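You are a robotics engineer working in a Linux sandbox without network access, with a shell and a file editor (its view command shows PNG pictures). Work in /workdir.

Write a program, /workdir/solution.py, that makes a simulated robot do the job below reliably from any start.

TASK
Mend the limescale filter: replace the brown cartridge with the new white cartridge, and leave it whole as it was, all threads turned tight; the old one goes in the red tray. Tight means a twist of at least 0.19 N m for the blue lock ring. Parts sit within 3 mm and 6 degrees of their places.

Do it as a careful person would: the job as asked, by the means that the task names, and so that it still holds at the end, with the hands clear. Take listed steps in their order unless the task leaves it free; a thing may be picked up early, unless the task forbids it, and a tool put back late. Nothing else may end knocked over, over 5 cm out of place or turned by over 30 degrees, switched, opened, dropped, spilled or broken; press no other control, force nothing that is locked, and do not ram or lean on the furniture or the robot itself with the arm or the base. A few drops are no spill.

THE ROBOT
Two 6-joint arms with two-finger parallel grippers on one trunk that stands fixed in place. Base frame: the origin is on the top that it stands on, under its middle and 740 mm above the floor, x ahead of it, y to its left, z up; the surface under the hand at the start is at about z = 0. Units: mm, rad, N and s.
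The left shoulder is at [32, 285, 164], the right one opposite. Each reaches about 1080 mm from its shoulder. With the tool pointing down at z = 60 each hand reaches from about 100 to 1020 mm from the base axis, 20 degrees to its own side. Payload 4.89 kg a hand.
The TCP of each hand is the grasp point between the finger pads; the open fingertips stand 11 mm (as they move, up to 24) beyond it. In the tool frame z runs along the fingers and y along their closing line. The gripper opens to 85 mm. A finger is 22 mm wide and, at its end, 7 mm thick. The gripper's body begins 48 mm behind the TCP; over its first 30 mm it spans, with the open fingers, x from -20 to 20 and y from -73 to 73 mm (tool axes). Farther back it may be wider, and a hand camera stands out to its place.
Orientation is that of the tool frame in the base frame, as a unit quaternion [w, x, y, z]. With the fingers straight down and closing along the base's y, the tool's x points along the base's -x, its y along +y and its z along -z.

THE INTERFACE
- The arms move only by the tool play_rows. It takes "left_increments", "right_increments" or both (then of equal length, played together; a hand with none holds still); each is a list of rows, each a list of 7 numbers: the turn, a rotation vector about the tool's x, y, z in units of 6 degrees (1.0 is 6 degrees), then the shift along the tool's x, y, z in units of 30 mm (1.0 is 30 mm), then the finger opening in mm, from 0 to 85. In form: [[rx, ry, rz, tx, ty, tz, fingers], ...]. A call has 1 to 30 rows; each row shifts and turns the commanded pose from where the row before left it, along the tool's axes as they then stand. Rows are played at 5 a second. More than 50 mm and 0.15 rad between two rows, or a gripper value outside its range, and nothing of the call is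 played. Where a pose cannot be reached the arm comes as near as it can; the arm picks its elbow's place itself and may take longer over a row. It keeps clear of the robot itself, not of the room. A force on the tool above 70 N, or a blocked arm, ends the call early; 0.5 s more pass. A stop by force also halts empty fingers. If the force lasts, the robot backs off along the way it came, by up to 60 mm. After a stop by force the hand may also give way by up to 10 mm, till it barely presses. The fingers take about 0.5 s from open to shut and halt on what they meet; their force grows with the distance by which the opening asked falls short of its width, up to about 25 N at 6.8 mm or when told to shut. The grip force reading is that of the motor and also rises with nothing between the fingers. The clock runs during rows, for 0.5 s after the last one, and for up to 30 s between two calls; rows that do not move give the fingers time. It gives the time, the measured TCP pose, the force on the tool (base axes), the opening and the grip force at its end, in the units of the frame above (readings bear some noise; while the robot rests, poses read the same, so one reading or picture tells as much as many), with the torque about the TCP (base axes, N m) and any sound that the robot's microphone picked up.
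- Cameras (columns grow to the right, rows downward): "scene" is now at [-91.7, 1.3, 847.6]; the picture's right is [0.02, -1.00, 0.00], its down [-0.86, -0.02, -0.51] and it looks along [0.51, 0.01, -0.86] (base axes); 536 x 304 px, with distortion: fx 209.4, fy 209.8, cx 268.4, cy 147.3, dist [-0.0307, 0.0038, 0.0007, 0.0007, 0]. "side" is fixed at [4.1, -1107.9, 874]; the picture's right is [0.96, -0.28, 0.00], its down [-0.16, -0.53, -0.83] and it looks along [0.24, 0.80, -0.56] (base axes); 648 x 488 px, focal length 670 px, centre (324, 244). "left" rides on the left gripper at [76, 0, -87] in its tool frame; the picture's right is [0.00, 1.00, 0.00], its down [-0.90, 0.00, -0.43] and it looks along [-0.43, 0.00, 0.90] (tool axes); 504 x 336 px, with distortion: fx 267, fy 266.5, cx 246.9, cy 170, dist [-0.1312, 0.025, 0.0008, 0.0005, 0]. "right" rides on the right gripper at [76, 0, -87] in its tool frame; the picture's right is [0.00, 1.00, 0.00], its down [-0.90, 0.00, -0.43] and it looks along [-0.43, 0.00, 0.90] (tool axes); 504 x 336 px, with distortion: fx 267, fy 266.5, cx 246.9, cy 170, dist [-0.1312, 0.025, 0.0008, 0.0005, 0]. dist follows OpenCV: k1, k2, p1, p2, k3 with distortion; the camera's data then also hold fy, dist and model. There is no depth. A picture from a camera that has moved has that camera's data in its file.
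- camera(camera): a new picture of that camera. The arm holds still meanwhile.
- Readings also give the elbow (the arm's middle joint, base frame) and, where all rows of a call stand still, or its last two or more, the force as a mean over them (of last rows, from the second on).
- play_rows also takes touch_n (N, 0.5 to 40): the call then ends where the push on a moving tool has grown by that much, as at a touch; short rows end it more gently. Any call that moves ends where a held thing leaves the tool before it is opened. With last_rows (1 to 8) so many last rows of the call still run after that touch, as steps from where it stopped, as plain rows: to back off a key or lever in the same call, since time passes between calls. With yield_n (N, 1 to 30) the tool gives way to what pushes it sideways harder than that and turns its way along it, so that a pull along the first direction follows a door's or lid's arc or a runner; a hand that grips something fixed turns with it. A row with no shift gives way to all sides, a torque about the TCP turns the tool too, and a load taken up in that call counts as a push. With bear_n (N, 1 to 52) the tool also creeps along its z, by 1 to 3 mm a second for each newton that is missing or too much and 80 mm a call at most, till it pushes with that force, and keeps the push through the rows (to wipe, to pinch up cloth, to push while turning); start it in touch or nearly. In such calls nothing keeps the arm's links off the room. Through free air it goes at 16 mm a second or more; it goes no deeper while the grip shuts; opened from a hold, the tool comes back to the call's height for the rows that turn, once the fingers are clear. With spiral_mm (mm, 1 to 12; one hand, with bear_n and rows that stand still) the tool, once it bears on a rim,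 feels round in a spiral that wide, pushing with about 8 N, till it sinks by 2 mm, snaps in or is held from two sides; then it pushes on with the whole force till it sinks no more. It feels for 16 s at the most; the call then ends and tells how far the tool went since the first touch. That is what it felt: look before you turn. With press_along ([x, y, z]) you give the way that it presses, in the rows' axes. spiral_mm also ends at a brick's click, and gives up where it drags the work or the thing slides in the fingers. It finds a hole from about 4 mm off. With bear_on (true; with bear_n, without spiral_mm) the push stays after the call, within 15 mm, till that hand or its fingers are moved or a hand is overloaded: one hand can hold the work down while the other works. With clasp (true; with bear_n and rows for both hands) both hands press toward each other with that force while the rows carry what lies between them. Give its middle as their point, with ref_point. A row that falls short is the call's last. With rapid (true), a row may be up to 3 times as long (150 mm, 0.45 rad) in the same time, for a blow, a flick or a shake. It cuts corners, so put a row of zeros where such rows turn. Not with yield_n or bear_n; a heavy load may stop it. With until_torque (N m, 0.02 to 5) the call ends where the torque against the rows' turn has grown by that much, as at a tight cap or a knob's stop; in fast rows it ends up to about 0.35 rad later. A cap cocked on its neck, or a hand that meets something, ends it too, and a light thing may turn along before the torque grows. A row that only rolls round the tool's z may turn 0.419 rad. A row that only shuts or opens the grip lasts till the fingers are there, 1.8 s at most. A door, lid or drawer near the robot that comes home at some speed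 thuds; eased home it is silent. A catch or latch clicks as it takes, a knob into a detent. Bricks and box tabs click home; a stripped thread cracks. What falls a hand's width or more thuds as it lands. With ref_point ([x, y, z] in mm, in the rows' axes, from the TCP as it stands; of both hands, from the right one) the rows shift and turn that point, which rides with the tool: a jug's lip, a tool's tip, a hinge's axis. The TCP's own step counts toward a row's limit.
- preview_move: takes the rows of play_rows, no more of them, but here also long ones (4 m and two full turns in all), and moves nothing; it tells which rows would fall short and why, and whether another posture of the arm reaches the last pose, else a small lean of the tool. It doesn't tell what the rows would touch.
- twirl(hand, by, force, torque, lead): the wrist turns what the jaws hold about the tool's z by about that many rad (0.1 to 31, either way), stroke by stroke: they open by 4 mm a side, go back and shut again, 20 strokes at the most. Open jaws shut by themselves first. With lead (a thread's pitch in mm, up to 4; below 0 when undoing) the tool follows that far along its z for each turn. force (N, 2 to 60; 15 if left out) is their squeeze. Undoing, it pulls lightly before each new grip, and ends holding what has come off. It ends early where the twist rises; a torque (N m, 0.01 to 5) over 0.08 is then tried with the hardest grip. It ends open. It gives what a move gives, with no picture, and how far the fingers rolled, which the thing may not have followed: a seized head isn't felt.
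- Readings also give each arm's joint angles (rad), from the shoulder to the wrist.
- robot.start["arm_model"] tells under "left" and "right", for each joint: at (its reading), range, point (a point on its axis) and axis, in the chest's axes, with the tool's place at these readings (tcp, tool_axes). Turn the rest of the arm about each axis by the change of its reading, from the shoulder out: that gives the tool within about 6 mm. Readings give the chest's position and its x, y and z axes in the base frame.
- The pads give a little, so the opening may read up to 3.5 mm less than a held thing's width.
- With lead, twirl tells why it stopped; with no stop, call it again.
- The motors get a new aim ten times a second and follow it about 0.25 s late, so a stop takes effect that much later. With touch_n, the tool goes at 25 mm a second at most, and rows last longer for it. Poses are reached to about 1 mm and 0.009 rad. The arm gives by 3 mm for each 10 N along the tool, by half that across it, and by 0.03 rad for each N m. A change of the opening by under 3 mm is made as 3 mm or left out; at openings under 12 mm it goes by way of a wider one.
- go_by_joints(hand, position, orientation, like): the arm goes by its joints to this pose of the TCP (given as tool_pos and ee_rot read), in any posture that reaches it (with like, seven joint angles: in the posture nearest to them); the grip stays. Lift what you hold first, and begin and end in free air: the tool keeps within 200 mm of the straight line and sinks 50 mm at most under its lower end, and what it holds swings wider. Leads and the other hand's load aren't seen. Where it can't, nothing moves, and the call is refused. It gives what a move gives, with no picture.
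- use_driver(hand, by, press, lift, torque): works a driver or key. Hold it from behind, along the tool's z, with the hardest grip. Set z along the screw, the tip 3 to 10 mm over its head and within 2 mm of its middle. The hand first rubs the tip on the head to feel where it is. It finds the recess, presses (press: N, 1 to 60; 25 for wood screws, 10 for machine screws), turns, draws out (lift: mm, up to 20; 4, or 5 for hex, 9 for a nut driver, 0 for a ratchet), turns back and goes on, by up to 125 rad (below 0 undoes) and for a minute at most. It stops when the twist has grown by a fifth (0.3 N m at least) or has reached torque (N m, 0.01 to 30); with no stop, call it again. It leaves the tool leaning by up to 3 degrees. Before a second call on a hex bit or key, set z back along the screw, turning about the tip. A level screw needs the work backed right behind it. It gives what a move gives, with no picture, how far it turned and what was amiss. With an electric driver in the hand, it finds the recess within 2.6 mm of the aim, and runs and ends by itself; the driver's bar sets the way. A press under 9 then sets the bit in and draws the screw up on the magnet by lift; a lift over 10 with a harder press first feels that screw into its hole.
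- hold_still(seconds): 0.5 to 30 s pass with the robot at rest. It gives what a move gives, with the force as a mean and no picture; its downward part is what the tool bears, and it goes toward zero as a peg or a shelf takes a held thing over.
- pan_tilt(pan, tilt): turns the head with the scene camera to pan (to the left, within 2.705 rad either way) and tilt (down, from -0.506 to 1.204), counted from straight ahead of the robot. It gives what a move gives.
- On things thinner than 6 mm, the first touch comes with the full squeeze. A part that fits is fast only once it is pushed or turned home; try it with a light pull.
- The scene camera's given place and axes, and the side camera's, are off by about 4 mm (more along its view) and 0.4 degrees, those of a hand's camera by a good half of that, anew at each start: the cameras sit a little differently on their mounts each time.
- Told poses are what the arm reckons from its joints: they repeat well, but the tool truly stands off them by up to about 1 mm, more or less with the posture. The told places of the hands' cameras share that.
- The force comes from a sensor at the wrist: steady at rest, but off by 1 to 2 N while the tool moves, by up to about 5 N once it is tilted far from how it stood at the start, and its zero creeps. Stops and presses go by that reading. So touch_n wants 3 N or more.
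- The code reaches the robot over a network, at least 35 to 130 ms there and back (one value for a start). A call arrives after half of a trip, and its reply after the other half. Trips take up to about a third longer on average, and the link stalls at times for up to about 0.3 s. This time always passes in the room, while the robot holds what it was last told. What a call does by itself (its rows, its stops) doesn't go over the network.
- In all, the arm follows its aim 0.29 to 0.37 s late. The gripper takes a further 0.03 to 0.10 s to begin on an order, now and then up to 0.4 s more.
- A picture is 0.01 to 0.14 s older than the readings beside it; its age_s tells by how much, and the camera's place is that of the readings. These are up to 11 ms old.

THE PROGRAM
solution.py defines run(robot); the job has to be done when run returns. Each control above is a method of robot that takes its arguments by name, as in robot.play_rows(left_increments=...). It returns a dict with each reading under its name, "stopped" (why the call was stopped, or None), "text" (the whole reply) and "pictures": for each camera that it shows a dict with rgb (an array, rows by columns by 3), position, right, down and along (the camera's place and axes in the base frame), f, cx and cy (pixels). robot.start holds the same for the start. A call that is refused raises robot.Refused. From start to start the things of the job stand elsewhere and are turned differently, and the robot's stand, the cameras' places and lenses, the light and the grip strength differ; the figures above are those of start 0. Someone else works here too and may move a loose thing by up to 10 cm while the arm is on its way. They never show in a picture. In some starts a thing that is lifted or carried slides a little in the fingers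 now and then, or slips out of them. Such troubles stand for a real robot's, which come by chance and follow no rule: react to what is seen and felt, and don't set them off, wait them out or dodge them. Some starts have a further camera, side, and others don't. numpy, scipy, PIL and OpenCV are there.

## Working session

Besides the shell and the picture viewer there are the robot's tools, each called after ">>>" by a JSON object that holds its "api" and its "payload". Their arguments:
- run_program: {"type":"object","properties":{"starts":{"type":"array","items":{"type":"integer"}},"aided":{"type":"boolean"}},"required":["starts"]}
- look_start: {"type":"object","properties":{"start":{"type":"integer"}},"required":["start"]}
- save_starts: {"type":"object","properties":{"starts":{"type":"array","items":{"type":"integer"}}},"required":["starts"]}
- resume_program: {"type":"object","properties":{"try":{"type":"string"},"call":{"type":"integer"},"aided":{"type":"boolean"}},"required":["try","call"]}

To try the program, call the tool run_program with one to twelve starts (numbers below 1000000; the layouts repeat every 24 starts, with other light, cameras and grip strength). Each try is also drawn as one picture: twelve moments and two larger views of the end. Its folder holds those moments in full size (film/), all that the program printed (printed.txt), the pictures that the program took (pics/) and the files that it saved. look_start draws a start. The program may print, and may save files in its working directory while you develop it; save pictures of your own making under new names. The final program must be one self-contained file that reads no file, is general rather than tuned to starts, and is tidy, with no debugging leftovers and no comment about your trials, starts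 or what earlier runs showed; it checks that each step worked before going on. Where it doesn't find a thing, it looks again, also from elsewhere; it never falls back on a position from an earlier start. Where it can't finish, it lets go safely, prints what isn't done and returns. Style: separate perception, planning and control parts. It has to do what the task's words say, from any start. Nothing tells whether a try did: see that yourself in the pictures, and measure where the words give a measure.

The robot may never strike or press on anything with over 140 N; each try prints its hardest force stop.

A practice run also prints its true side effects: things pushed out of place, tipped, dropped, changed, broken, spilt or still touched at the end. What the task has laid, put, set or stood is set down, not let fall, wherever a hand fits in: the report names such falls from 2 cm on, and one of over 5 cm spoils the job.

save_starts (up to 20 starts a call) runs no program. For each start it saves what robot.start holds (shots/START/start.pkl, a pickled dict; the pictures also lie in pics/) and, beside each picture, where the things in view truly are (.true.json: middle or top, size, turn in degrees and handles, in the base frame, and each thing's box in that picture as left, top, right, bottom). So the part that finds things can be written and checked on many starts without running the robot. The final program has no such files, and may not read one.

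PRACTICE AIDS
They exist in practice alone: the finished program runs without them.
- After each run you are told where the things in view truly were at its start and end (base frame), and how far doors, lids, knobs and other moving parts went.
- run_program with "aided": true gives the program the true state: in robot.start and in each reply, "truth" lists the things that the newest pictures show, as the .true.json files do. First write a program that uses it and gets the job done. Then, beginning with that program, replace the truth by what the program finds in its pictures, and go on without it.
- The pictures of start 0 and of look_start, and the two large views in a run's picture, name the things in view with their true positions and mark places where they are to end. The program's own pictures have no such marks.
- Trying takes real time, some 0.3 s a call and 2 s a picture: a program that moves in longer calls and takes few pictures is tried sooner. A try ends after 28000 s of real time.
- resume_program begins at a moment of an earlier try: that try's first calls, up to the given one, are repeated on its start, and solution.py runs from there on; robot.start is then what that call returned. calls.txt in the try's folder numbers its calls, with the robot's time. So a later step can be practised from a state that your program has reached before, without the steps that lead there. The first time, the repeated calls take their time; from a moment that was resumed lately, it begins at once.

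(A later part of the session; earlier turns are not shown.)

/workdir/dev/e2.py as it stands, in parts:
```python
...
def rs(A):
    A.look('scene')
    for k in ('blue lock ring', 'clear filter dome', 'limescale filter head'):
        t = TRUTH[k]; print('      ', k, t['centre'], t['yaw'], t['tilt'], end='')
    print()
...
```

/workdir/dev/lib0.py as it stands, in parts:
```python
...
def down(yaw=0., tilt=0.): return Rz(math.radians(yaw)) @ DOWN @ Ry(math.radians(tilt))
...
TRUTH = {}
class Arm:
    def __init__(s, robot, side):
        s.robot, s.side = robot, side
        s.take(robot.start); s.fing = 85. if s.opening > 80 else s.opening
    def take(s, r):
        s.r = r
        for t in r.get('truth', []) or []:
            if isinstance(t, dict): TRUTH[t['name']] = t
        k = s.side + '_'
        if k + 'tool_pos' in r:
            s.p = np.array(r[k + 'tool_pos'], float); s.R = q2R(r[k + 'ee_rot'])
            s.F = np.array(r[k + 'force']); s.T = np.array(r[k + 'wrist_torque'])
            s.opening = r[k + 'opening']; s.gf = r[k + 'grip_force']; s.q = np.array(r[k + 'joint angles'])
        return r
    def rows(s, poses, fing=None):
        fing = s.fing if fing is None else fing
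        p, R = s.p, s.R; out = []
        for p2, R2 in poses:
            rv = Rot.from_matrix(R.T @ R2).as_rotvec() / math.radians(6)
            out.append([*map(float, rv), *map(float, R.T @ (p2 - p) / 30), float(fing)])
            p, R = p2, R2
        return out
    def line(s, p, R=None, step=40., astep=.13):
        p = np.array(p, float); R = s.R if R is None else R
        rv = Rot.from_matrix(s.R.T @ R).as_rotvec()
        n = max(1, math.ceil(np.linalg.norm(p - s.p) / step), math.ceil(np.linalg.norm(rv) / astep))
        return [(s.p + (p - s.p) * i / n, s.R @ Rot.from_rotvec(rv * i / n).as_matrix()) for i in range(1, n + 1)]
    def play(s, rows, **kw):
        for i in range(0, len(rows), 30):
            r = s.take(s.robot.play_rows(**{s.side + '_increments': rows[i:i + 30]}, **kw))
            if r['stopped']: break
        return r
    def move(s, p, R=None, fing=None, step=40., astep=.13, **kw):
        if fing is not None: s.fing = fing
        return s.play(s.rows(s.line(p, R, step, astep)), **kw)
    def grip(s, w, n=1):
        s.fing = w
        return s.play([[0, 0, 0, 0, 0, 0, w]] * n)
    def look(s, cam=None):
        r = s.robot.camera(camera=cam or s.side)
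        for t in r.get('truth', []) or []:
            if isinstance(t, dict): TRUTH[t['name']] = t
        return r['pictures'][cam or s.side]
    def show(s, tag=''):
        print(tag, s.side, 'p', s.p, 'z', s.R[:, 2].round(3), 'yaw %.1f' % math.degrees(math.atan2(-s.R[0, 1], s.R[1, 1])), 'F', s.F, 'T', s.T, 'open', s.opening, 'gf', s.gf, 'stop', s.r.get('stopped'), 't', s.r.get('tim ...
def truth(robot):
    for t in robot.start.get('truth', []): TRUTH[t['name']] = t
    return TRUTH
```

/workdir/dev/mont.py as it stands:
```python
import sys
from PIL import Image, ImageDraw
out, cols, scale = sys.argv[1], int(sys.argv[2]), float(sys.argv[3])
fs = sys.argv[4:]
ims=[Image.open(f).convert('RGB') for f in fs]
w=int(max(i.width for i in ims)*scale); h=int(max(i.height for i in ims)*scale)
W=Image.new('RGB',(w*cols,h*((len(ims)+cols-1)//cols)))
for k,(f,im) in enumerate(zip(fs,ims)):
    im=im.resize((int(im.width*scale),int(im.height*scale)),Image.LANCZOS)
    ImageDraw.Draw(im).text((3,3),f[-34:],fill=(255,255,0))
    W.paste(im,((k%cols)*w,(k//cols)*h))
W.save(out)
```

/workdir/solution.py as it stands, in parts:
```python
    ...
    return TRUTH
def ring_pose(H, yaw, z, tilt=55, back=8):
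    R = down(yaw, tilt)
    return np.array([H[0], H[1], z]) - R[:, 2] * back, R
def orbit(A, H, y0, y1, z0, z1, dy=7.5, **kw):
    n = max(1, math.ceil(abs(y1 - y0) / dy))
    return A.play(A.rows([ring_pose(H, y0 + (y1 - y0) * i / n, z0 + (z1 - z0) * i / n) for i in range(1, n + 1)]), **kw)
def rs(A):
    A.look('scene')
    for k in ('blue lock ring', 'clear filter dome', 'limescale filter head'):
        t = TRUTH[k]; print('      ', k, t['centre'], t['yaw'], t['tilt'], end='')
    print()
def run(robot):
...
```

```bash
cd /workdir/runs/004_start0; head -c 9000 printed.txt | cut -c1-1200 | sed 's/clear filter //; s/limescale filter //; s/stop None//; s/ right p//' | head -64; cd pics; python3 /workdir/dev/mont.py /workdir/pics/m.png 3 1 $(ls *right.png | sed -n 2,5p) $(ls *side.png | sed -n 2,3p)
```

```text
 [290.4 -32.5 129.1] z [-0.82 -0.   -0.57] yaw 0.3 F [-0.7 -1.3  1.3] T [ 0.05 -0.25 -0.11] open 85.2 gf 0.1  t 6.5
 [274.3 -32.8  88.3] z [-0.82  0.   -0.57] yaw -0.3 F [ 0.2 -0.8  1.2] T [ 0.04 -0.12 -0.05] open 85.2 gf 0.0  t 7.8
 [233.9 -32.6  59.8] z [-0.82 -0.   -0.58] yaw 0.2 F [ 0.1 -1.6  0.9] T [ 0.08 -0.11 -0.14] open 85.2 gf 0.0  t 10.7
 [234.  -33.5  59.7] z [-0.82 -0.   -0.58] yaw 0.2 F [ 0.2 -1.3  0.4] T [ 0.06 -0.06 -0.11] open 85.2 gf 0.1  t 11.8
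{'stopped': None, 'text': "right hand would fall short: row 23, 24, 25, 26, 27, 28 (row 23: the arm would meet the robot's body; short by 1.0 mm and 0.122 rad; another posture of the arm reaches the last pose)", 'right hand would fall short': "row 23, 24, 25, 26, 27, 28 (row 23: the arm would meet the robot's body; short by 1.0 mm and 0.122 rad; another posture of the arm reaches the last pose)", 'truth': [{'name': 'head', 'centre': [227.0, -33.0, 29.0], 'size': [120.0, 80.0, 58.0], 'yaw': -127.0, 'tilt': 0, 'foot_top_z': [0.0, 58.0]}, {'name': 'white cartridge', 'centre': [229.0, 181.0, 46.0], 'size': [28.0, 28.0, 76.0], 'yaw': -122.0, 'tilt': 0, 'foot_top_z': [8.0, 84.0]}, {'name': 'dome', 'centre': [227.0, -33.0, 85.0], 'size': [44.0, 44.0, 86.0], 'yaw': -127.0, 'tilt': 0, 'foot_top_z': [42.0, 128.0]}, {'name': 'blue lock ring', 'centre': [227.0, -33.0, 52.0], 'size': [58.0, 58.0, 18.0], 'yaw': -127.0, 'tilt': 0, 'foot_top_z': [43.0, 61.0]}, {'name': 'brown cartridge', 'centre': [227.0, -33.0, 80.0], 'size': [28.0, 28.0, 76.0], 'yaw': -127.0, 'tilt': 0, 'foot_top_z': [42.0, 118.0]}, {'name': 'scale scrap', 'top': [277.0, -233.0, 4.0], 'size': [124.0
{'stopped': None, 'text': "right hand would fall short: row 12, 13, 14, 15, 16, 17, 18, 19, 20, 21, 22, 23, 24, 25, 26, 27, 28 (row 12: the arm would meet the robot's body; short by 1.0 mm and 0.105 rad; no clear posture reaches the last pose from here; it does with the tool turned by [-0.14, 0.035, -0.209] rad about the base axes)", 'right hand would fall short': "row 12, 13, 14, 15, 16, 17, 18, 19, 20, 21, 22, 23, 24, 25, 26, 27, 28 (row 12: the arm would meet the robot's body; short by 1.0 mm and 0.105 rad; no clear posture reaches the last pose from here; it does with the tool turned by [-0.14, 0.035, -0.209] rad about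 the base axes)", 'truth': [{'name': 'head', 'centre': [227.0, -33.0, 29.0], 'size': [120.0, 80.0, 58.0], 'yaw': -127.0, 'tilt': 0, 'foot_top_z': [0.0, 58.0]}, {'name': 'white cartridge', 'centre': [229.0, 181.0, 46.0], 'size': [28.0, 28.0, 76.0], 'yaw': -122.0, 'tilt': 0, 'foot_top_z': [8.0, 84.0]}, {'name': 'dome', 'centre': [227.0, -33.0, 85.0], 'size': [44.0, 44.0, 86.0], 'yaw': -127.0, 'tilt': 0, 'foot_top_z': [42.0, 128.0]}, {'name': 'blue lock ring', 'centre': [227.0, -33.0, 52.0], 'size': [58.0, 58.0, 18.0], 'yaw': -127.0, 'ti
grip [234.9 -33.1  60.1] z [-0.82  0.   -0.58] yaw -0.2 F [ 2.2 -0.3  1.3] T [ 0.1  -0.12 -0.09] open 57.5 gf 24.8  t 13.2
  small [234.7 -32.9  60.1] z [-0.82 -0.02 -0.57] yaw 1.2 F [ 7.1 -1.5  4.2] T [ 0.13 -0.19 -0.44] open 57.5 gf 24.5  t 14.2
  small [234.4 -32.5  60. ] z [-0.82 -0.06 -0.57] yaw 4.3 F [ 6.3 -2.8  6.6] T [ 0.2  -0.08 -0.44] open 57.2 gf 24.9  t 15.2
  small [233.3 -32.   59.7] z [-0.81 -0.09 -0.58] yaw 6.3 F [ 8.7 -3.   6.8] T [-0.02 -0.14 -0.45] open 57.2 gf 25.2  t 16.2
  small [232.8 -31.9  59.7] z [-0.81 -0.11 -0.57] yaw 7.6 F [6.4 0.8 6.7] T [-0.15 -0.14 -0.52] open 57.2 gf 24.7  t 17.1
  small [232.5 -31.7  59.8] z [-0.81 -0.14 -0.57] yaw 10.1 F [4.5 1.6 7.5] T [-0.24 -0.04 -0.46] open 57.2 gf 24.5  t 18.1
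  small [232.4 -31.5  59.8] z [-0.8  -0.17 -0.57] yaw 12.0 F [1.9 2.3 7.2] T [-0.22 -0.1  -0.44] open 57.2 gf 24.7  t 19.1
       blue lock ring [226.0, -33.0, 52.0] -117.0 0       dome [226.0, -33.0, 85.0] -126.0 0       head [226.0, -33.0, 29.0] -126.0 0
  mid [232.1 -30.2  59.7] z [-0.74 -0.35 -0.57] yaw 25.4 F [-3.8  2.9  7.8] T [-0.39 -0.16 -0.25] open 57.2 gf 24.9  t 20.4
  mid [231.5 -29.1  59.7] z [-0.65 -0.5  -0.58] yaw 38.1 F [-3.1  1.8  6.7] T [-0.48 -0.01 -0.19] open 57.2 gf 25.1  t 21.5
  mid [230.6 -28.   59.6] z [-0.52 -0.63 -0.57] yaw 50.8 F [-5.3  1.4  7.1] T [-0.22 -0.05 -0.16] open 57.2 gf 24.7  t 22.7
  mid [229.5 -27.2  59.6] z [-0.36 -0.73 -0.58] yaw 64.1 F [-9.1  2.   7.3] T [-0.27 -0.02 -0.11] open 57.2 gf 24.9  t 23.9
  mid [228.  -26.9  59.7] z [-0.18 -0.8  -0.57] yaw 77.1 F [-8.4 -0.7  8. ] T [-0.08  0.22 -0.04] open 57.2 gf 25.1  t 25.1
  mid [226.7 -26.3  59.8] z [ 0.   -0.82 -0.57] yaw 90.1 F [-11.8  -3.1  11.2] T [-0.04  0.25 -0.09] open 57.2 gf 25.3  t 26.3
       blue lock ring [226.0, -33.0, 52.0] -40.0 0       dome [226.0, -33.0, 85.0] -126.0 0       head [226.0, -33.0, 29.0] -126.0 0
back [237.7 -33.3  57.2] z [-0.81 -0.   -0.58] yaw 0.2 F [ 0.4 -0.8 -0.1] T [ 0.02  0.04 -0.07] open 72.5 gf 0.1  t 31.1
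grip [238.1 -33.1  57.5] z [-0.81 -0.   -0.58] yaw 0.1 F [1.3 0.5 0.3] T [ 0.04 -0.07 -0.1 ] open 57.2 gf 25.1  t 32.3
  half [230.8 -28.8  57.5] z [-0.58 -0.58 -0.57] yaw 45.0 F [-0.3 -2.4 -9.3] T [ 0.08 -0.01 -0.19] open 56.8 gf 25.0  t 34.3
  end [226.9 -26.3  60.2] z [-0.   -0.82 -0.57] yaw 89.9 F [ -0.5  -0.6 -12.2] T [-0.06  0.02  0.07] open 56.8 gf 24.6  t 36.2
       blue lock ring [227.0, -37.0, 55.0] 50.0 0       dome [226.0, -37.0, 88.0] -63.0 0       head [227.0, -38.0, 32.0] -63.0 0
back [234.7 -33.5  62.2] z [-0.82 -0.   -0.57] yaw 0.1 F [-0.4 -0.3 -0.1] T [-0.01 -0.02  0.02] open 72.5 gf 0.1  t 41.2
grip [234.2 -34.6  62.5] z [-0.82 -0.   -0.57] yaw 0.1 F [-1.3 -5.   2.4] T [-0.02 -0.04 -0.07] open 56.0 gf 25.4  t 42.4
  half [232.  -29.3  62.7] z [-0.58 -0.58 -0.57] yaw 45.1 F [  1.2 -12.4  10.8] T [-0.17  0.03 -0.08] open 56.0 gf 24.8  t 44.4
  end [227.2 -27.6  62.7] z [-0.   -0.82 -0.57] yaw 89.8 F [  1.3 -15.6  19.7] T [-0.53 -0.07  0.03] open 56.0 gf 24.6  t 46.3
       blue lock ring [227.0, -35.0, 53.0] 134.0 0       dome [226.0, -34.0, 85.0] -64.0 0       head [227.0, -35.0, 29.0] -64.0 0
back [233.7 -29.4  56.2] z [-0.82  0.01 -0.57] yaw 0.2 F [ 0.2 -0.8  1.4] T [ 0.03 -0.17 -0.06] open 72.5 gf 0.1  t 51.6
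grip [234.2 -29.9  56.5] z [-0.82  0.01 -0.57] yaw 0.2 F [ 0.8 -3.6  2.1] T [-0.04 -0.11 -0.09] open 56.5 gf 25.1  t 52.8
  half [230.5 -27.7  57.8] z [-0.58 -0.57 
```

View /workdir/pics/m.png

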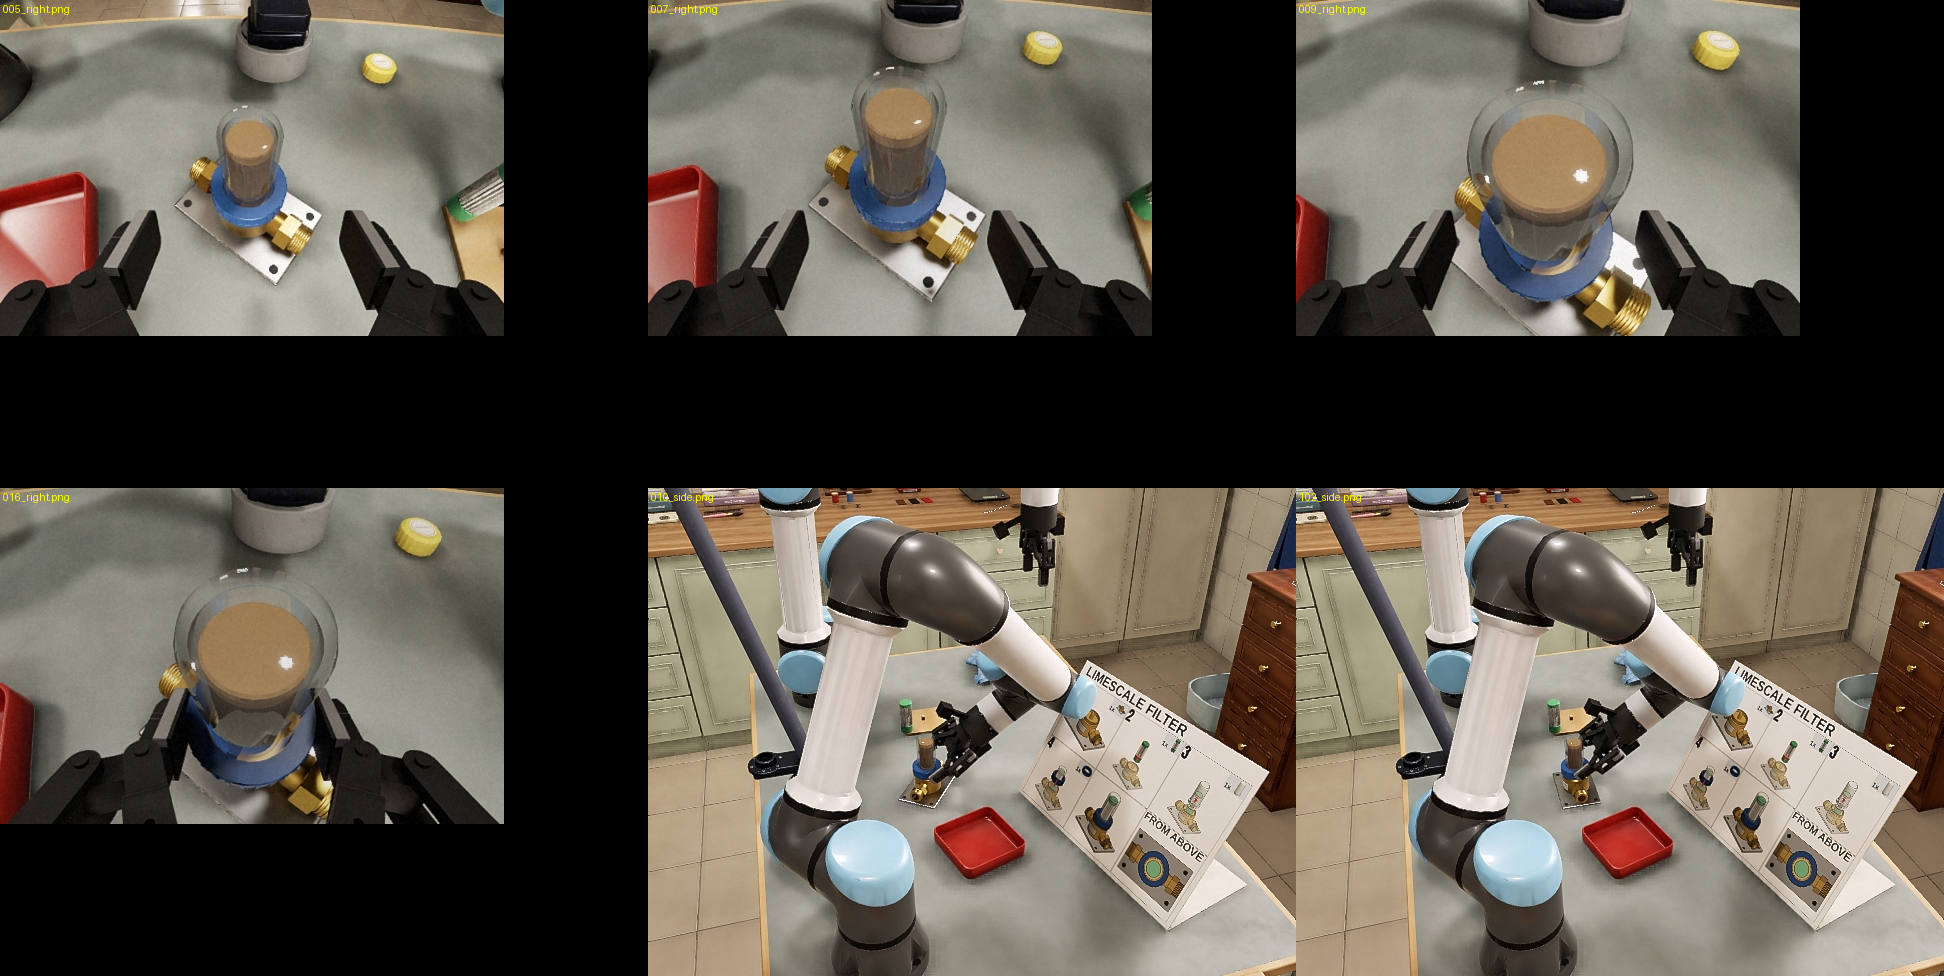

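```bash
cd /workdir/dev && python3 - <<'EOF'
s=open('lib0.py').read()
s=s.replace("s.take(robot.start); s.fing","s.take(robot.start); s.sync(); s.fing")
s=s.replace("    def take(s, r):","    def sync(s): s.cp, s.cR = s.p.copy(), s.R.copy()\n    def hold(s, t=.5): return s.take(s.robot.hold_still(seconds=t))\n    def take(s, r):")
s=s.replace("p, R = s.p, s.R; out = []","p, R = s.cp, s.cR; out = []")
s=s.replace("""R = s.R if R is None else R
        rv = Rot.from_matrix(s.R.T @ R).as_rotvec()
        n = max(1, math.ceil(np.linalg.norm(p - s.p) / step), math.ceil(np.linalg.norm(rv) / astep))
        return [(s.p + (p - s.p) * i / n, s.R @ Rot""","""R = s.cR if R is None else R
        rv = Rot.from_matrix(s.cR.T @ R).as_rotvec()
        n = max(1, math.ceil(np.linalg.norm(p - s.cp) / step), math.ceil(np.linalg.norm(rv) / astep))
        return [(s.cp + (p - s.cp) * i / n, s.cR @ Rot""")
s=s.replace("""            if r['stopped']: break
""","""            for w in rows[i:i + 30]:
                s.cp = s.cp + s.cR @ np.array(w[3:6]) * 30; s.cR = s.cR @ Rot.from_rotvec(np.array(w[:3]) * math.radians(6)).as_matrix()
            extra = [l for l in r['text'].split('\\n') if not l.startswith(('left', 'right', 'chest', 'head pan', 'time'))or 'short' in l]
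            if extra: print('   >>', [e[:230] for e in extra])
            if r['stopped']: s.sync(); break
""")
s=s.replace("""        print(tag, s.side, 'p', s.p, 'z', s.R[:, 2].round(3), 'yaw %.1f' % math.degrees(math.atan2(-s.R[0, 1], s.R[1, 1])), 'F', s.F, 'T', s.T, 'open', s.opening, 'gf', s.gf, 'stop', s.r.get('stopped'), 't', s.r.get('time'))""",
"""        f = lambda v, n=1: ' '.join('%.*f' % (n, x) for x in v)
        print(tag, s.side[0], 'p', f(s.p), '| e', f(s.p - s.cp), 'er', f(np.degrees(Rot.from_matrix(s.R @ s.cR.T).as_rotvec())), '| yaw %.1f' % math.degrees(math.atan2(-s.R[0, 1], s.R[1, 1])), '| F', f(s.F), 'T', f(s.T, 2), '| o', s.opening, s.gf, 't', s.r.get('time'))""")
s+='''
def ring_pose(H, yaw, z, tilt=55, back=8):
    R = down(yaw, tilt)
    return np.array([H[0], H[1], z]) - R[:, 2] * back, R
def orbit(A, H, y0, y1, z0, z1, dy=7.5, **kw):
    n = max(1, math.ceil(abs(y1 - y0) / dy))
    return A.play(A.rows([ring_pose(H, y0 + (y1 - y0) * i / n, z0 + (z1 - z0) * i / n) for i in range(1, n + 1)]), **kw)
def rs(A, cam='scene', keys=('blue lock ring', 'clear filter dome', 'limescale filter head')):
    A.look(cam)
    print('     ', ' | '.join('%s %s y%d t%d' % (k.split()[-1], ' '.join('%d' % c for c in TRUTH[k]['centre']), TRUTH[k]['yaw'], TRUTH[k]['tilt']) for k in keys if k in TRUTH))
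'''
open('lib0.py','w').write(s)
EOF
cat > e3.py <<'EOF'
def run(robot):
    T = truth(robot)
    R, L = Arm(robot, 'right'), Arm(robot, 'left')
    H = np.array(T['limescale filter head']['centre'])
    R.move([R.p[0], R.p[1], 330], down(0))
    R.move([H[0], H[1], 300], down(0)); R.show(); R.hold(); R.show()
    p, Q = ring_pose(H, 0, 54)
    R.move(p - Q[:, 2] * 70 + [0, 0, 30], Q); R.show(); R.hold(); R.show()
    R.move(p - Q[:, 2] * 50, Q)
    R.move(p, Q, step=10); R.show(); R.hold(); R.show()
    z = 54
    dn = [float(v) for v in Q.T @ [0, 0, -1]]
    for k in range(14):
        H = np.array(TRUTH['blue lock ring']['centre'])
        R.grip(45); R.show('grip')
        orbit(R, H, 0, 120, z, z, bear_n=10, press_along=dn); R.show('  end')
        if k < 2:
            R.hold(); R.show('  hold')
        if k >= 3:
            R.play([[0] * 6 + [45]]); R.show('  zero')
            R.sync()
            r = R.move(R.cp + [0, 0, 8], step=2, touch_n=14); R.show('  pull')
            rs(R)
            if not r['stopped']:
                break
            R.move(R.cp - [0, 0, 1])
        else: rs(R)
        R.grip(72); R.show('  open'); R.hold(); R.show('  hold'); R.sync()
        z = TRUTH['blue lock ring']['centre'][2] + 2
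        orbit(R, H, 120, 0, z, z); R.show('back')
    R.look(); R.look('side')
EOF
cat lib0.py e3.py > ../solution.py
```

```text
(no output)
```

>>> {"api": "run_program", "payload": {"starts": [0], "aided": true}}

```text
start 0: the program ran to its end; ended at 59 s after 35 calls; force stops 0; side effects: scale ring is still touched; picture: runs/005_start0/film.png
truly, at the start (base frame, mm): limescale filter head middle [227.0, -33.0, 29.0], turned -127.0 degrees; white cartridge middle [229.0, 181.0, 46.0], turned -122.0 degrees; clear filter dome middle [227.0, -33.0, 85.0], turned -127.0 degrees; blue lock ring middle [227.0, -33.0, 52.0], turned -127.0 degrees; brown cartridge middle [227.0, -33.0, 80.0], turned -127.0 degrees; scale scrap top [277.0, -233.0, 4.0], turned -75.0 degrees; limescale filter leaflet middle [550.0, -278.0, 133.0], turned -75.0 degrees; red tray middle [277.0, -233.0, 15.0], turned -75.0 degrees; blue pyjama top middle [549.0, 418.0, 23.0], its own corners (two of the hem, then the upper outer ends) [[460.0, 398.0, 2.0], [530.0, 339.0, 15.0], [604.0, 330.0, 11.0], [514.0, 519.0, 1.0]], the middle of its top edge [656.0, 384.0, 14.0], 24% lying open; cartridge stand middle [276.0, 214.0, 10.0], turned -93.0 degrees
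truly, at the end (base frame, mm): limescale filter head middle [225.0, -25.0, 32.0], turned -124.0 degrees; white cartridge middle [229.0, 181.0, 46.0], turned -122.0 degrees; clear filter dome middle [225.0, -26.0, 88.0], turned -124.0 degrees; blue lock ring middle [225.0, -25.0, 58.0], turned -14.0 degrees; brown cartridge middle [225.0, -26.0, 83.0], turned -124.0 degrees; scale scrap top [277.0, -233.0, 4.0], turned -75.0 degrees; red tray middle [277.0, -233.0, 15.0], turned -75.0 degrees; cartridge stand middle [276.0, 214.0, 10.0], turned -93.0 degrees; yellow soap middle [25.0, 145.0, 11.0], turned -81.0 degrees; blue pyjama top middle [549.0, 418.0, 23.0], its own corners (two of the hem, then the upper outer ends) [[460.0, 398.0, 2.0], [530.0, 339.0, 15.0], [604.0, 330.0, 11.0], [514.0, 519.0, 1.0]], the middle of its top edge [656.0, 384.0, 14.0], 24% lying open; limescale filter leaflet middle [550.0, -278.0, 133.0], turned -75.0 degrees
 -0.4 T -0.09 0.05 -0.01 | o 72.8 0.0 t 20.8
  hold r p 224.6 -27.8 59.5 | e 0.9 -0.5 0.9 er -0.5 0.0 0.1 | yaw 120.1 | F -0.2 0.0 -0.6 T -0.09 0.01 0.04 | o 72.8 0.1 t 21.9
back r p 233.2 -31.5 55.9 | e -0.4 1.5 -2.7 er 0.3 0.0 -0.2 | yaw -0.2 | F -0.2 -0.9 0.1 T 0.03 -0.02 -0.06 | o 72.8 0.0 t 25.9
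grip r p 232.9 -32.5 56.2 | e -0.7 0.5 -2.4 er 0.1 0.0 -0.1 | yaw -0.1 | F -0.5 -4.2 0.9 T -0.09 0.06 0.01 | o 56.8 24.9 t 27.0
  end r p 225.2 -27.8 56.4 | e 1.5 -0.5 -2.2 er -0.0 0.1 -0.1 | yaw 119.9 | F 3.1 -10.7 12.8 T -0.34 0.06 -0.04 | o 56.8 24.7 t 31.0
  hold r p 225.2 -27.8 56.4 | e 1.5 -0.5 -2.2 er -0.0 0.1 -0.1 | yaw 119.9 | F 3.1 -10.8 12.9 T -0.34 0.09 -0.07 | o 56.8 25.1 t 32.1
      ring 227 -32 53 y110 t0 | dome 227 -32 85 y-127 t0 | head 227 -32 29 y-127 t0
  open r p 225.2 -27.8 56.4 | e 1.5 -0.5 -2.2 er -0.1 0.1 -0.3 | yaw 119.7 | F -0.3 0.6 -0.6 T -0.14 0.04 0.00 | o 72.0 0.0 t 33.8
  hold r p 225.2 -27.8 56.4 | e 1.5 -0.5 -2.2 er -0.1 0.2 -0.2 | yaw 119.8 | F 0.0 0.4 -0.6 T -0.14 0.08 -0.01 | o 72.0 0.0 t 34.9
back r p 232.9 -30.0 57.0 | e -0.7 3.0 -2.6 er 0.7 -0.2 0.1 | yaw 0.1 | F -0.5 -1.4 0.5 T 0.07 -0.12 -0.13 | o 72.0 0.1 t 38.8
grip r p 232.6 -30.8 57.4 | e -1.0 2.2 -2.2 er 0.5 -0.1 0.2 | yaw 0.2 | F -1.2 -5.3 2.1 T -0.06 -0.09 -0.07 | o 56.0 24.9 t 40.0
  end r p 225.0 -24.6 57.6 | e 1.3 1.7 -2.0 er 0.2 0.3 -0.2 | yaw 119.8 | F 7.0 -6.3 7.7 T -0.36 0.40 0.07 | o 56.0 24.7 t 44.0
      ring 227 -29 54 y-134 t0 | dome 227 -29 85 y-126 t0 | head 227 -29 29 y-126 t0
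  open r p 225.0 -24.4 57.5 | e 1.3 1.9 -2.1 er 0.2 0.3 -0.2 | yaw 119.8 | F 0.0 0.2 -0.7 T -0.10 0.01 0.02 | o 72.5 0.1 t 45.7
  hold r p 225.0 -24.4 57.6 | e 1.3 1.9 -2.0 er 0.2 0.3 -0.2 | yaw 119.8 | F 0.0 0.3 -0.7 T -0.10 0.02 0.00 | o 72.5 0.2 t 46.7
back r p 232.3 -29.8 58.6 | e -1.3 2.2 -2.0 er 0.5 -0.5 -0.0 | yaw -0.0 | F 0.1 -0.7 0.2 T 0.02 -0.04 -0.05 | o 72.5 0.1 t 50.7
grip r p 232.8 -29.0 58.9 | e -0.8 3.0 -1.7 er 0.6 -0.5 -0.1 | yaw -0.1 | F 1.0 1.4 0.5 T 0.06 0.02 -0.08 | o 56.0 25.1 t 52.1
  end r p 224.4 -23.0 58.5 | e 0.7 0.3 -2.1 er -0.2 -0.2 0.0 | yaw 120.0 | F 6.8 -9.3 10.0 T -0.29 0.07 -0.02 | o 56.0 25.0 t 56.2
  zero r p 224.3 -23.0 58.5 | e 0.6 0.3 -2.1 er -0.2 -0.2 0.0 | yaw 120.0 | F 6.8 -9.1 9.9 T -0.30 0.07 -0.03 | o 56.0 24.8 t 57.2
  pull r p 222.5 -20.9 62.3 | e -1.8 2.1 -4.2 er 0.6 0.1 0.0 | yaw 120.1 | F -0.2 0.1 -11.7 T -0.13 0.00 0.01 | o 56.0 24.7 t 58.7
      ring 225 -25 58 y-14 t0 | dome 225 -26 88 y-124 t0 | head 225 -25 32 y-124 t0
```

```bash
cd /workdir/runs/; cd $(ls -d * | tail -1); pwd; cut -c1-260 printed.txt | head -110
```

```text
/workdir/runs/005_start0
 r p 226.6 -33.3 299.8 | e -0.4 -0.3 -0.2 er -0.1 0.0 -0.1 | yaw -0.1 | F -0.1 -0.3 -0.3 T 0.01 -0.04 -0.01 | o 85.2 0.1 t 4.1
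 r p 227.1 -33.5 299.9 | e 0.1 -0.5 -0.1 er -0.0 0.1 -0.1 | yaw -0.1 | F 0.2 -0.3 0.1 T 0.02 0.00 -0.01 | o 85.2 0.1 t 5.2
 r p 290.7 -33.9 128.7 | e -0.2 -0.9 -0.0 er -0.1 0.0 -0.1 | yaw -0.1 | F -0.9 -1.1 1.1 T 0.07 -0.24 -0.08 | o 85.2 0.1 t 7.6
 r p 290.6 -34.0 128.8 | e -0.3 -1.0 0.1 er 0.0 0.0 0.0 | yaw -0.0 | F -0.7 -1.2 1.3 T 0.08 -0.25 -0.09 | o 85.2 0.1 t 8.7
 r p 233.3 -33.7 59.0 | e -0.3 -0.7 0.4 er -0.0 0.0 -0.0 | yaw -0.0 | F 0.2 -1.1 0.4 T 0.04 -0.05 -0.09 | o 85.2 0.1 t 11.8
 r p 233.2 -33.8 59.0 | e -0.4 -0.8 0.4 er -0.0 0.0 -0.0 | yaw -0.0 | F 0.4 -1.0 0.5 T 0.06 -0.04 -0.08 | o 85.2 0.0 t 12.9
grip r p 233.9 -33.4 59.3 | e 0.3 -0.4 0.7 er 0.0 -0.1 -0.2 | yaw -0.2 | F 1.9 0.8 0.3 T 0.12 0.00 -0.11 | o 57.5 24.6 t 14.1
  end r p 224.6 -27.8 59.4 | e 0.9 -0.5 0.8 er -0.3 -0.0 -0.1 | yaw 119.9 | F 3.6 -4.7 11.5 T -0.11 0.07 -0.04 | o 57.2 24.2 t 18.1
  hold r p 224.6 -27.8 59.5 | e 0.9 -0.5 0.9 er -0.4 -0.1 0.0 | yaw 120.0 | F 3.4 -4.6 11.5 T -0.16 0.09 -0.03 | o 57.2 25.0 t 19.1
      ring 227 -33 52 y-7 t0 | dome 227 -33 85 y-127 t0 | head 227 -33 29 y-127 t0
  open r p 224.6 -27.8 59.5 | e 0.9 -0.5 0.9 er -0.5 0.0 0.1 | yaw 120.1 | F 0.2 0.3 -0.4 T -0.09 0.05 -0.01 | o 72.8 0.0 t 20.8
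  hold r p 224.6 -27.8 59.5 | e 0.9 -0.5 0.9 er -0.5 0.0 0.1 | yaw 120.1 | F -0.2 0.0 -0.6 T -0.09 0.01 0.04 | o 72.8 0.1 t 21.9
back r p 233.2 -31.5 55.9 | e -0.4 1.5 -2.7 er 0.3 0.0 -0.2 | yaw -0.2 | F -0.2 -0.9 0.1 T 0.03 -0.02 -0.06 | o 72.8 0.0 t 25.9
grip r p 232.9 -32.5 56.2 | e -0.7 0.5 -2.4 er 0.1 0.0 -0.1 | yaw -0.1 | F -0.5 -4.2 0.9 T -0.09 0.06 0.01 | o 56.8 24.9 t 27.0
  end r p 225.2 -27.8 56.4 | e 1.5 -0.5 -2.2 er -0.0 0.1 -0.1 | yaw 119.9 | F 3.1 -10.7 12.8 T -0.34 0.06 -0.04 | o 56.8 24.7 t 31.0
  hold r p 225.2 -27.8 56.4 | e 1.5 -0.5 -2.2 er -0.0 0.1 -0.1 | yaw 119.9 | F 3.1 -10.8 12.9 T -0.34 0.09 -0.07 | o 56.8 25.1 t 32.1
      ring 227 -32 53 y110 t0 | dome 227 -32 85 y-127 t0 | head 227 -32 29 y-127 t0
  open r p 225.2 -27.8 56.4 | e 1.5 -0.5 -2.2 er -0.1 0.1 -0.3 | yaw 119.7 | F -0.3 0.6 -0.6 T -0.14 0.04 0.00 | o 72.0 0.0 t 33.8
  hold r p 225.2 -27.8 56.4 | e 1.5 -0.5 -2.2 er -0.1 0.2 -0.2 | yaw 119.8 | F 0.0 0.4 -0.6 T -0.14 0.08 -0.01 | o 72.0 0.0 t 34.9
back r p 232.9 -30.0 57.0 | e -0.7 3.0 -2.6 er 0.7 -0.2 0.1 | yaw 0.1 | F -0.5 -1.4 0.5 T 0.07 -0.12 -0.13 | o 72.0 0.1 t 38.8
grip r p 232.6 -30.8 57.4 | e -1.0 2.2 -2.2 er 0.5 -0.1 0.2 | yaw 0.2 | F -1.2 -5.3 2.1 T -0.06 -0.09 -0.07 | o 56.0 24.9 t 40.0
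  end r p 225.0 -24.6 57.6 | e 1.3 1.7 -2.0 er 0.2 0.3 -0.2 | yaw 119.8 | F 7.0 -6.3 7.7 T -0.36 0.40 0.07 | o 56.0 24.7 t 44.0
      ring 227 -29 54 y-134 t0 | dome 227 -29 85 y-126 t0 | head 227 -29 29 y-126 t0
  open r p 225.0 -24.4 57.5 | e 1.3 1.9 -2.1 er 0.2 0.3 -0.2 | yaw 119.8 | F 0.0 0.2 -0.7 T -0.10 0.01 0.02 | o 72.5 0.1 t 45.7
  hold r p 225.0 -24.4 57.6 | e 1.3 1.9 -2.0 er 0.2 0.3 -0.2 | yaw 119.8 | F 0.0 0.3 -0.7 T -0.10 0.02 0.00 | o 72.5 0.2 t 46.7
back r p 232.3 -29.8 58.6 | e -1.3 2.2 -2.0 er 0.5 -0.5 -0.0 | yaw -0.0 | F 0.1 -0.7 0.2 T 0.02 -0.04 -0.05 | o 72.5 0.1 t 50.7
grip r p 232.8 -29.0 58.9 | e -0.8 3.0 -1.7 er 0.6 -0.5 -0.1 | yaw -0.1 | F 1.0 1.4 0.5 T 0.06 0.02 -0.08 | o 56.0 25.1 t 52.1
  end r p 224.4 -23.0 58.5 | e 0.7 0.3 -2.1 er -0.2 -0.2 0.0 | yaw 120.0 | F 6.8 -9.3 10.0 T -0.29 0.07 -0.02 | o 56.0 25.0 t 56.2
  zero r p 224.3 -23.0 58.5 | e 0.6 0.3 -2.1 er -0.2 -0.2 0.0 | yaw 120.0 | F 6.8 -9.1 9.9 T -0.30 0.07 -0.03 | o 56.0 24.8 t 57.2
  pull r p 222.5 -20.9 62.3 | e -1.8 2.1 -4.2 er 0.6 0.1 0.0 | yaw 120.1 | F -0.2 0.1 -11.7 T -0.13 0.00 0.01 | o 56.0 24.7 t 58.7
      ring 225 -25 58 y-14 t0 | dome 225 -26 88 y-124 t0 | head 225 -25 32 y-124 t0
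```

```bash
cd /workdir/dev && cat > e4.py <<'EOF'
def run(robot):
    T = truth(robot)
    R, L = Arm(robot, 'right'), Arm(robot, 'left')
    H = np.array(T['limescale filter head']['centre'])
    R.move([R.p[0], R.p[1], 330], down(0))
    R.move([H[0], H[1], 300], down(0))
    p, Q = ring_pose(H, 0, 54)
    R.move(p - Q[:, 2] * 70 + [0, 0, 30], Q)
    R.move(p - Q[:, 2] * 50, Q)
    R.move(p, Q, step=10)
    z = 54
    for k in range(14):
        R.grip(45); F0 = R.F.copy()
        R.play(R.rows([ring_pose(H, 0, z - 2.5)]))
        orbit(R, H, 0, 120, z - 2.5, z - 2.5 + .6); R.show('  end'); z += .6
        if k >= 3:
            for dz in (0, 1.5, 3, 4.5, 6):
                R.play(R.rows([ring_pose(H, 120, z + dz)])); print('      pull', dz, R.p[2], R.F)
                if R.F[2] < -4: break
            else:
                rs(R); break
            R.play(R.rows([ring_pose(H, 120, z)]))
        rs(R)
        R.grip(72)
        orbit(R, H, 120, 0, z, z)
    R.look(); R.look('side')
EOF
cat lib0.py e4.py > ../solution.py
```

```text
(no output)
```

>>> {"api": "run_program", "payload": {"starts": [0], "aided": true}}

```text
start 0: the program ran to its end; ended at 144 s after 88 calls; force stops 0; side effects: scale ring is still touched; picture: runs/006_start0/film.png
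truly, at the start (base frame, mm): limescale filter head middle [227.0, -33.0, 29.0], turned -127.0 degrees; white cartridge middle [229.0, 181.0, 46.0], turned -122.0 degrees; clear filter dome middle [227.0, -33.0, 85.0], turned -127.0 degrees; blue lock ring middle [227.0, -33.0, 52.0], turned -127.0 degrees; brown cartridge middle [227.0, -33.0, 80.0], turned -127.0 degrees; scale scrap top [277.0, -233.0, 4.0], turned -75.0 degrees; limescale filter leaflet middle [550.0, -278.0, 133.0], turned -75.0 degrees; red tray middle [277.0, -233.0, 15.0], turned -75.0 degrees; blue pyjama top middle [549.0, 418.0, 23.0], its own corners (two of the hem, then the upper outer ends) [[460.0, 398.0, 2.0], [530.0, 339.0, 15.0], [604.0, 330.0, 11.0], [514.0, 519.0, 1.0]], the middle of its top edge [656.0, 384.0, 14.0], 24% lying open; cartridge stand middle [276.0, 214.0, 10.0], turned -93.0 degrees
truly, at the end (base frame, mm): limescale filter head middle [229.0, -28.0, 29.0], turned -128.0 degrees; white cartridge middle [229.0, 181.0, 46.0], turned -122.0 degrees; clear filter dome middle [230.0, -28.0, 85.0], turned -128.0 degrees; blue lock ring middle [231.0, -28.0, 64.0], turned -20.0 degrees; brown cartridge middle [229.0, -29.0, 80.0], turned -128.0 degrees; scale scrap top [277.0, -233.0, 4.0], turned -75.0 degrees; red tray middle [277.0, -233.0, 15.0], turned -75.0 degrees; cartridge stand middle [276.0, 214.0, 10.0], turned -93.0 degrees; yellow soap middle [25.0, 145.0, 11.0], turned -81.0 degrees; blue pyjama top middle [549.0, 418.0, 23.0], its own corners (two of the hem, then the upper outer ends) [[460.0, 398.0, 2.0], [530.0, 339.0, 15.0], [604.0, 330.0, 11.0], [514.0, 519.0, 1.0]], the middle of its top edge [656.0, 384.0, 14.0], 24% lying open; limescale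 filter leaflet middle [550.0, -278.0, 133.0], turned -75.0 degrees
3 -0.3 0.0 | yaw 120.0 | F 4.2 -4.0 6.5 T -0.17 -0.24 0.02 | o 57.2 24.8 t 27.5
      ring 228 -33 53 y112 t0 | dome 228 -33 85 y-127 t0 | head 228 -33 29 y-127 t0
  end r p 224.8 -27.4 62.0 | e 1.1 -0.1 4.1 er -0.4 -0.3 -0.4 | yaw 119.6 | F 1.1 -6.3 5.2 T -0.04 0.02 -0.03 | o 57.2 24.0 t 39.3
      ring 228 -33 54 y-130 t0 | dome 228 -33 85 y-127 t0 | head 228 -33 29 y-127 t0
  end r p 225.0 -27.2 63.6 | e 1.3 0.1 5.1 er -0.4 -0.2 -0.5 | yaw 119.5 | F 1.4 -6.5 5.0 T -0.19 0.03 -0.13 | o 56.5 24.8 t 51.2
      pull 0 63.6 [ 3.4 -4.4 -3.6]
      pull 1.5 63.3 [-0.2 -0.8 -9.3]
      ring 228 -31 54 y-13 t0 | dome 228 -31 85 y-127 t0 | head 228 -31 29 y-127 t0
  end r p 224.5 -25.5 65.1 | e 0.8 1.8 6.0 er -0.4 -0.1 -0.2 | yaw 119.8 | F 0.0 -4.2 3.6 T -0.17 -0.25 0.01 | o 56.0 24.3 t 66.1
      pull 0 65.1 [-0.7 -2.9 -4. ]
      pull 1.5 65.4 [-1.  -1.2 -8.7]
      ring 228 -31 55 y105 t0 | dome 228 -31 85 y-127 t0 | head 228 -31 29 y-127 t0
  end r p 224.4 -24.7 66.5 | e 0.7 2.6 6.8 er -0.3 -0.3 -0.6 | yaw 119.4 | F -2.6 -4.1 8.2 T -0.10 0.03 -0.09 | o 56.0 24.7 t 80.4
      pull 0 66.5 [-3.4 -3.2  0.6]
      pull 1.5 66.9 [-2.7 -0.9 -5.8]
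      ring 228 -31 55 y-136 t0 | dome 228 -31 85 y-127 t0 | head 228 -31 29 y-128 t0
  end r p 224.4 -23.7 67.3 | e 0.7 3.6 7.0 er -0.1 -0.2 -0.3 | yaw 119.7 | F -2.2 -0.6 3.5 T -0.13 0.05 -0.08 | o 56.5 25.3 t 94.7
      pull 0 67.4 [-2.9  0.8 -3.8]
      pull 1.5 67.5 [-2.2  0.8 -7.4]
      ring 229 -30 56 y-17 t0 | dome 229 -30 85 y-127 t0 | head 229 -30 29 y-128 t0
  end r p 225.0 -23.1 69.1 | e 1.3 4.2 8.2 er -0.4 -0.2 -0.5 | yaw 119.5 | F -3.3 -4.7 7.9 T -0.14 -0.06 -0.04 | o 56.5 24.7 t 109.6
      pull 0 69.1 [-3.8 -0.4  0.1]
      pull 1.5 69.1 [-3.  -1.1 -7. ]
      ring 229 -29 57 y102 t0 | dome 229 -29 85 y-128 t0 | head 229 -29 29 y-128 t0
  end r p 225.2 -22.7 70.0 | e 1.5 4.6 8.5 er -0.4 -0.2 -0.5 | yaw 119.5 | F -3.4 -3.7 4.5 T -0.14 -0.06 0.01 | o 56.8 24.7 t 124.2
      pull 0 70.0 [-3.7 -2.1 -2.8]
      pull 1.5 70.3 [-3.1 -1.  -5.8]
      ring 229 -29 57 y-139 t0 | dome 229 -29 85 y-128 t0 | head 229 -29 29 y-128 t0
  end r p 225.7 -21.7 71.2 | e 2.0 5.6 9.1 er -0.2 0.0 -0.2 | yaw 119.8 | F -3.2 -0.5 4.0 T -0.03 -0.01 -0.04 | o 57.2 25.2 t 138.9
      pull 0 71.8 [-3.4  0.1 -1.3]
      pull 1.5 73.7 [-0.8 -0.7 -1.6]
      pull 3 75.4 [-1.5 -0.4 -1.4]
      pull 4.5 76.2 [-1.1 -0.1 -2. ]
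      pull 6 78.4 [-0.5 -0.1 -2. ]
      ring 230 -28 64 y-20 t1 | dome 230 -28 85 y-128 t0 | head 229 -28 29 y-128 t0
```

```bash
cd /workdir/runs/; cd $(ls -d * | tail -1); pwd; cut -c1-200 printed.txt | head -40; tail -4 calls.txt
```

```text
/workdir/runs/006_start0
  end r p 224.5 -27.7 60.0 | e 0.8 -0.4 3.3 er -0.2 -0.3 -0.2 | yaw 119.8 | F 4.6 0.0 6.2 T -0.15 0.07 -0.03 | o 57.2 24.7 t 15.8
      ring 227 -33 52 y-8 t0 | dome 227 -33 85 y-127 t0 | head 227 -33 29 y-127 t0
  end r p 224.4 -27.5 61.1 | e 0.7 -0.2 3.8 er -0.3 -0.3 0.0 | yaw 120.0 | F 4.2 -4.0 6.5 T -0.17 -0.24 0.02 | o 57.2 24.8 t 27.5
      ring 228 -33 53 y112 t0 | dome 228 -33 85 y-127 t0 | head 228 -33 29 y-127 t0
  end r p 224.8 -27.4 62.0 | e 1.1 -0.1 4.1 er -0.4 -0.3 -0.4 | yaw 119.6 | F 1.1 -6.3 5.2 T -0.04 0.02 -0.03 | o 57.2 24.0 t 39.3
      ring 228 -33 54 y-130 t0 | dome 228 -33 85 y-127 t0 | head 228 -33 29 y-127 t0
  end r p 225.0 -27.2 63.6 | e 1.3 0.1 5.1 er -0.4 -0.2 -0.5 | yaw 119.5 | F 1.4 -6.5 5.0 T -0.19 0.03 -0.13 | o 56.5 24.8 t 51.2
      pull 0 63.6 [ 3.4 -4.4 -3.6]
      pull 1.5 63.3 [-0.2 -0.8 -9.3]
      ring 228 -31 54 y-13 t0 | dome 228 -31 85 y-127 t0 | head 228 -31 29 y-127 t0
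  end r p 224.5 -25.5 65.1 | e 0.8 1.8 6.0 er -0.4 -0.1 -0.2 | yaw 119.8 | F 0.0 -4.2 3.6 T -0.17 -0.25 0.01 | o 56.0 24.3 t 66.1
      pull 0 65.1 [-0.7 -2.9 -4. ]
      pull 1.5 65.4 [-1.  -1.2 -8.7]
      ring 228 -31 55 y105 t0 | dome 228 -31 85 y-127 t0 | head 228 -31 29 y-127 t0
  end r p 224.4 -24.7 66.5 | e 0.7 2.6 6.8 er -0.3 -0.3 -0.6 | yaw 119.4 | F -2.6 -4.1 8.2 T -0.10 0.03 -0.09 | o 56.0 24.7 t 80.4
      pull 0 66.5 [-3.4 -3.2  0.6]
      pull 1.5 66.9 [-2.7 -0.9 -5.8]
      ring 228 -31 55 y-136 t0 | dome 228 -31 85 y-127 t0 | head 228 -31 29 y-128 t0
  end r p 224.4 -23.7 67.3 | e 0.7 3.6 7.0 er -0.1 -0.2 -0.3 | yaw 119.7 | F -2.2 -0.6 3.5 T -0.13 0.05 -0.08 | o 56.5 25.3 t 94.7
      pull 0 67.4 [-2.9  0.8 -3.8]
      pull 1.5 67.5 [-2.2  0.8 -7.4]
      ring 229 -30 56 y-17 t0 | dome 229 -30 85 y-127 t0 | head 229 -30 29 y-128 t0
  end r p 225.0 -23.1 69.1 | e 1.3 4.2 8.2 er -0.4 -0.2 -0.5 | yaw 119.5 | F -3.3 -4.7 7.9 T -0.14 -0.06 -0.04 | o 56.5 24.7 t 109.6
      pull 0 69.1 [-3.8 -0.4  0.1]
      pull 1.5 69.1 [-3.  -1.1 -7. ]
      ring 229 -29 57 y102 t0 | dome 229 -29 85 y-128 t0 | head 229 -29 29 y-128 t0
  end r p 225.2 -22.7 70.0 | e 1.5 4.6 8.5 er -0.4 -0.2 -0.5 | yaw 119.5 | F -3.4 -3.7 4.5 T -0.14 -0.06 0.01 | o 56.8 24.7 t 124.2
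      pull 0 70.0 [-3.7 -2.1 -2.8]
      pull 1.5 70.3 [-3.1 -1.  -5.8]
      ring 229 -29 57 y-139 t0 | dome 229 -29 85 y-128 t0 | head 229 -29 29 y-128 t0
  end r p 225.7 -21.7 71.2 | e 2.0 5.6 9.1 er -0.2 0.0 -0.2 | yaw 119.8 | F -3.2 -0.5 4.0 T -0.03 -0.01 -0.04 | o 57.2 25.2 t 138.9
      pull 0 71.8 [-3.4  0.1 -1.3]
      pull 1.5 73.7 [-0.8 -0.7 -1.6]
      pull 3 75.4 [-1.5 -0.4 -1.4]
      pull 4.5 76.2 [-1.1 -0.1 -2. ]
      pull 6 78.4 [-0.5 -0.1 -2. ]
      ring 230 -28 64 y-20 t1 | dome 230 -28 85 y-128 t0 | head 229 -28 29 y-128 t0
85 143.8 s play_rows
86 143.9 s camera
87 143.9 s camera
88 144.0 s camera
```

```bash
cd /workdir/dev && cat > e5.py <<'EOF'
def run(robot):
    R = Arm(robot, 'right')
    H = np.array([330., 60, 0])
    R.move([R.p[0], R.p[1], 330], down(0))
    R.move([H[0], H[1], 300], down(0))
    for k in range(4):
        R.move([H[0], H[1], 200]); R.move([H[0], H[1], 300]); R.show('line')
    p, Q = ring_pose(H, 0, 200); R.move(p, Q); R.show()
    for k in range(3):
        orbit(R, H, 0, 120, 200, 200); R.show('o1'); orbit(R, H, 120, 0, 200, 200); R.show('o0')
    for k in range(3):
        R.grip(45); orbit(R, H, 0, 120, 200, 200); R.grip(72); orbit(R, H, 120, 0, 200, 200); R.show('og')
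    for k in range(6):
        R.play([[0] * 6 + [72]]); R.show('zero')
    R.move([H[0], H[1], 200], down(0), fing=0); R.move([H[0], H[1], 40]); R.show('low')
    for z in (26, 24, 23, 22, 21, 20, 19, 20, 22, 24, 26, 40):
        R.move([H[0], H[1], z]); R.show('z%d' % z)
    for k in range(8):
        R.move(R.cp + [.3, 0, 0]); R.show('tiny')
    R.move([H[0], H[1], 40]); R.show('low')
    for k in range(2):
        R.move([H[0], H[1], 15], step=3, touch_n=5); R.show('touch'); R.move([H[0], H[1], 40]); R.show('low')
    R.move([H[0], H[1], 200])
EOF
cat lib0.py e5.py > ../solution.py
```

```text
(no output)
```

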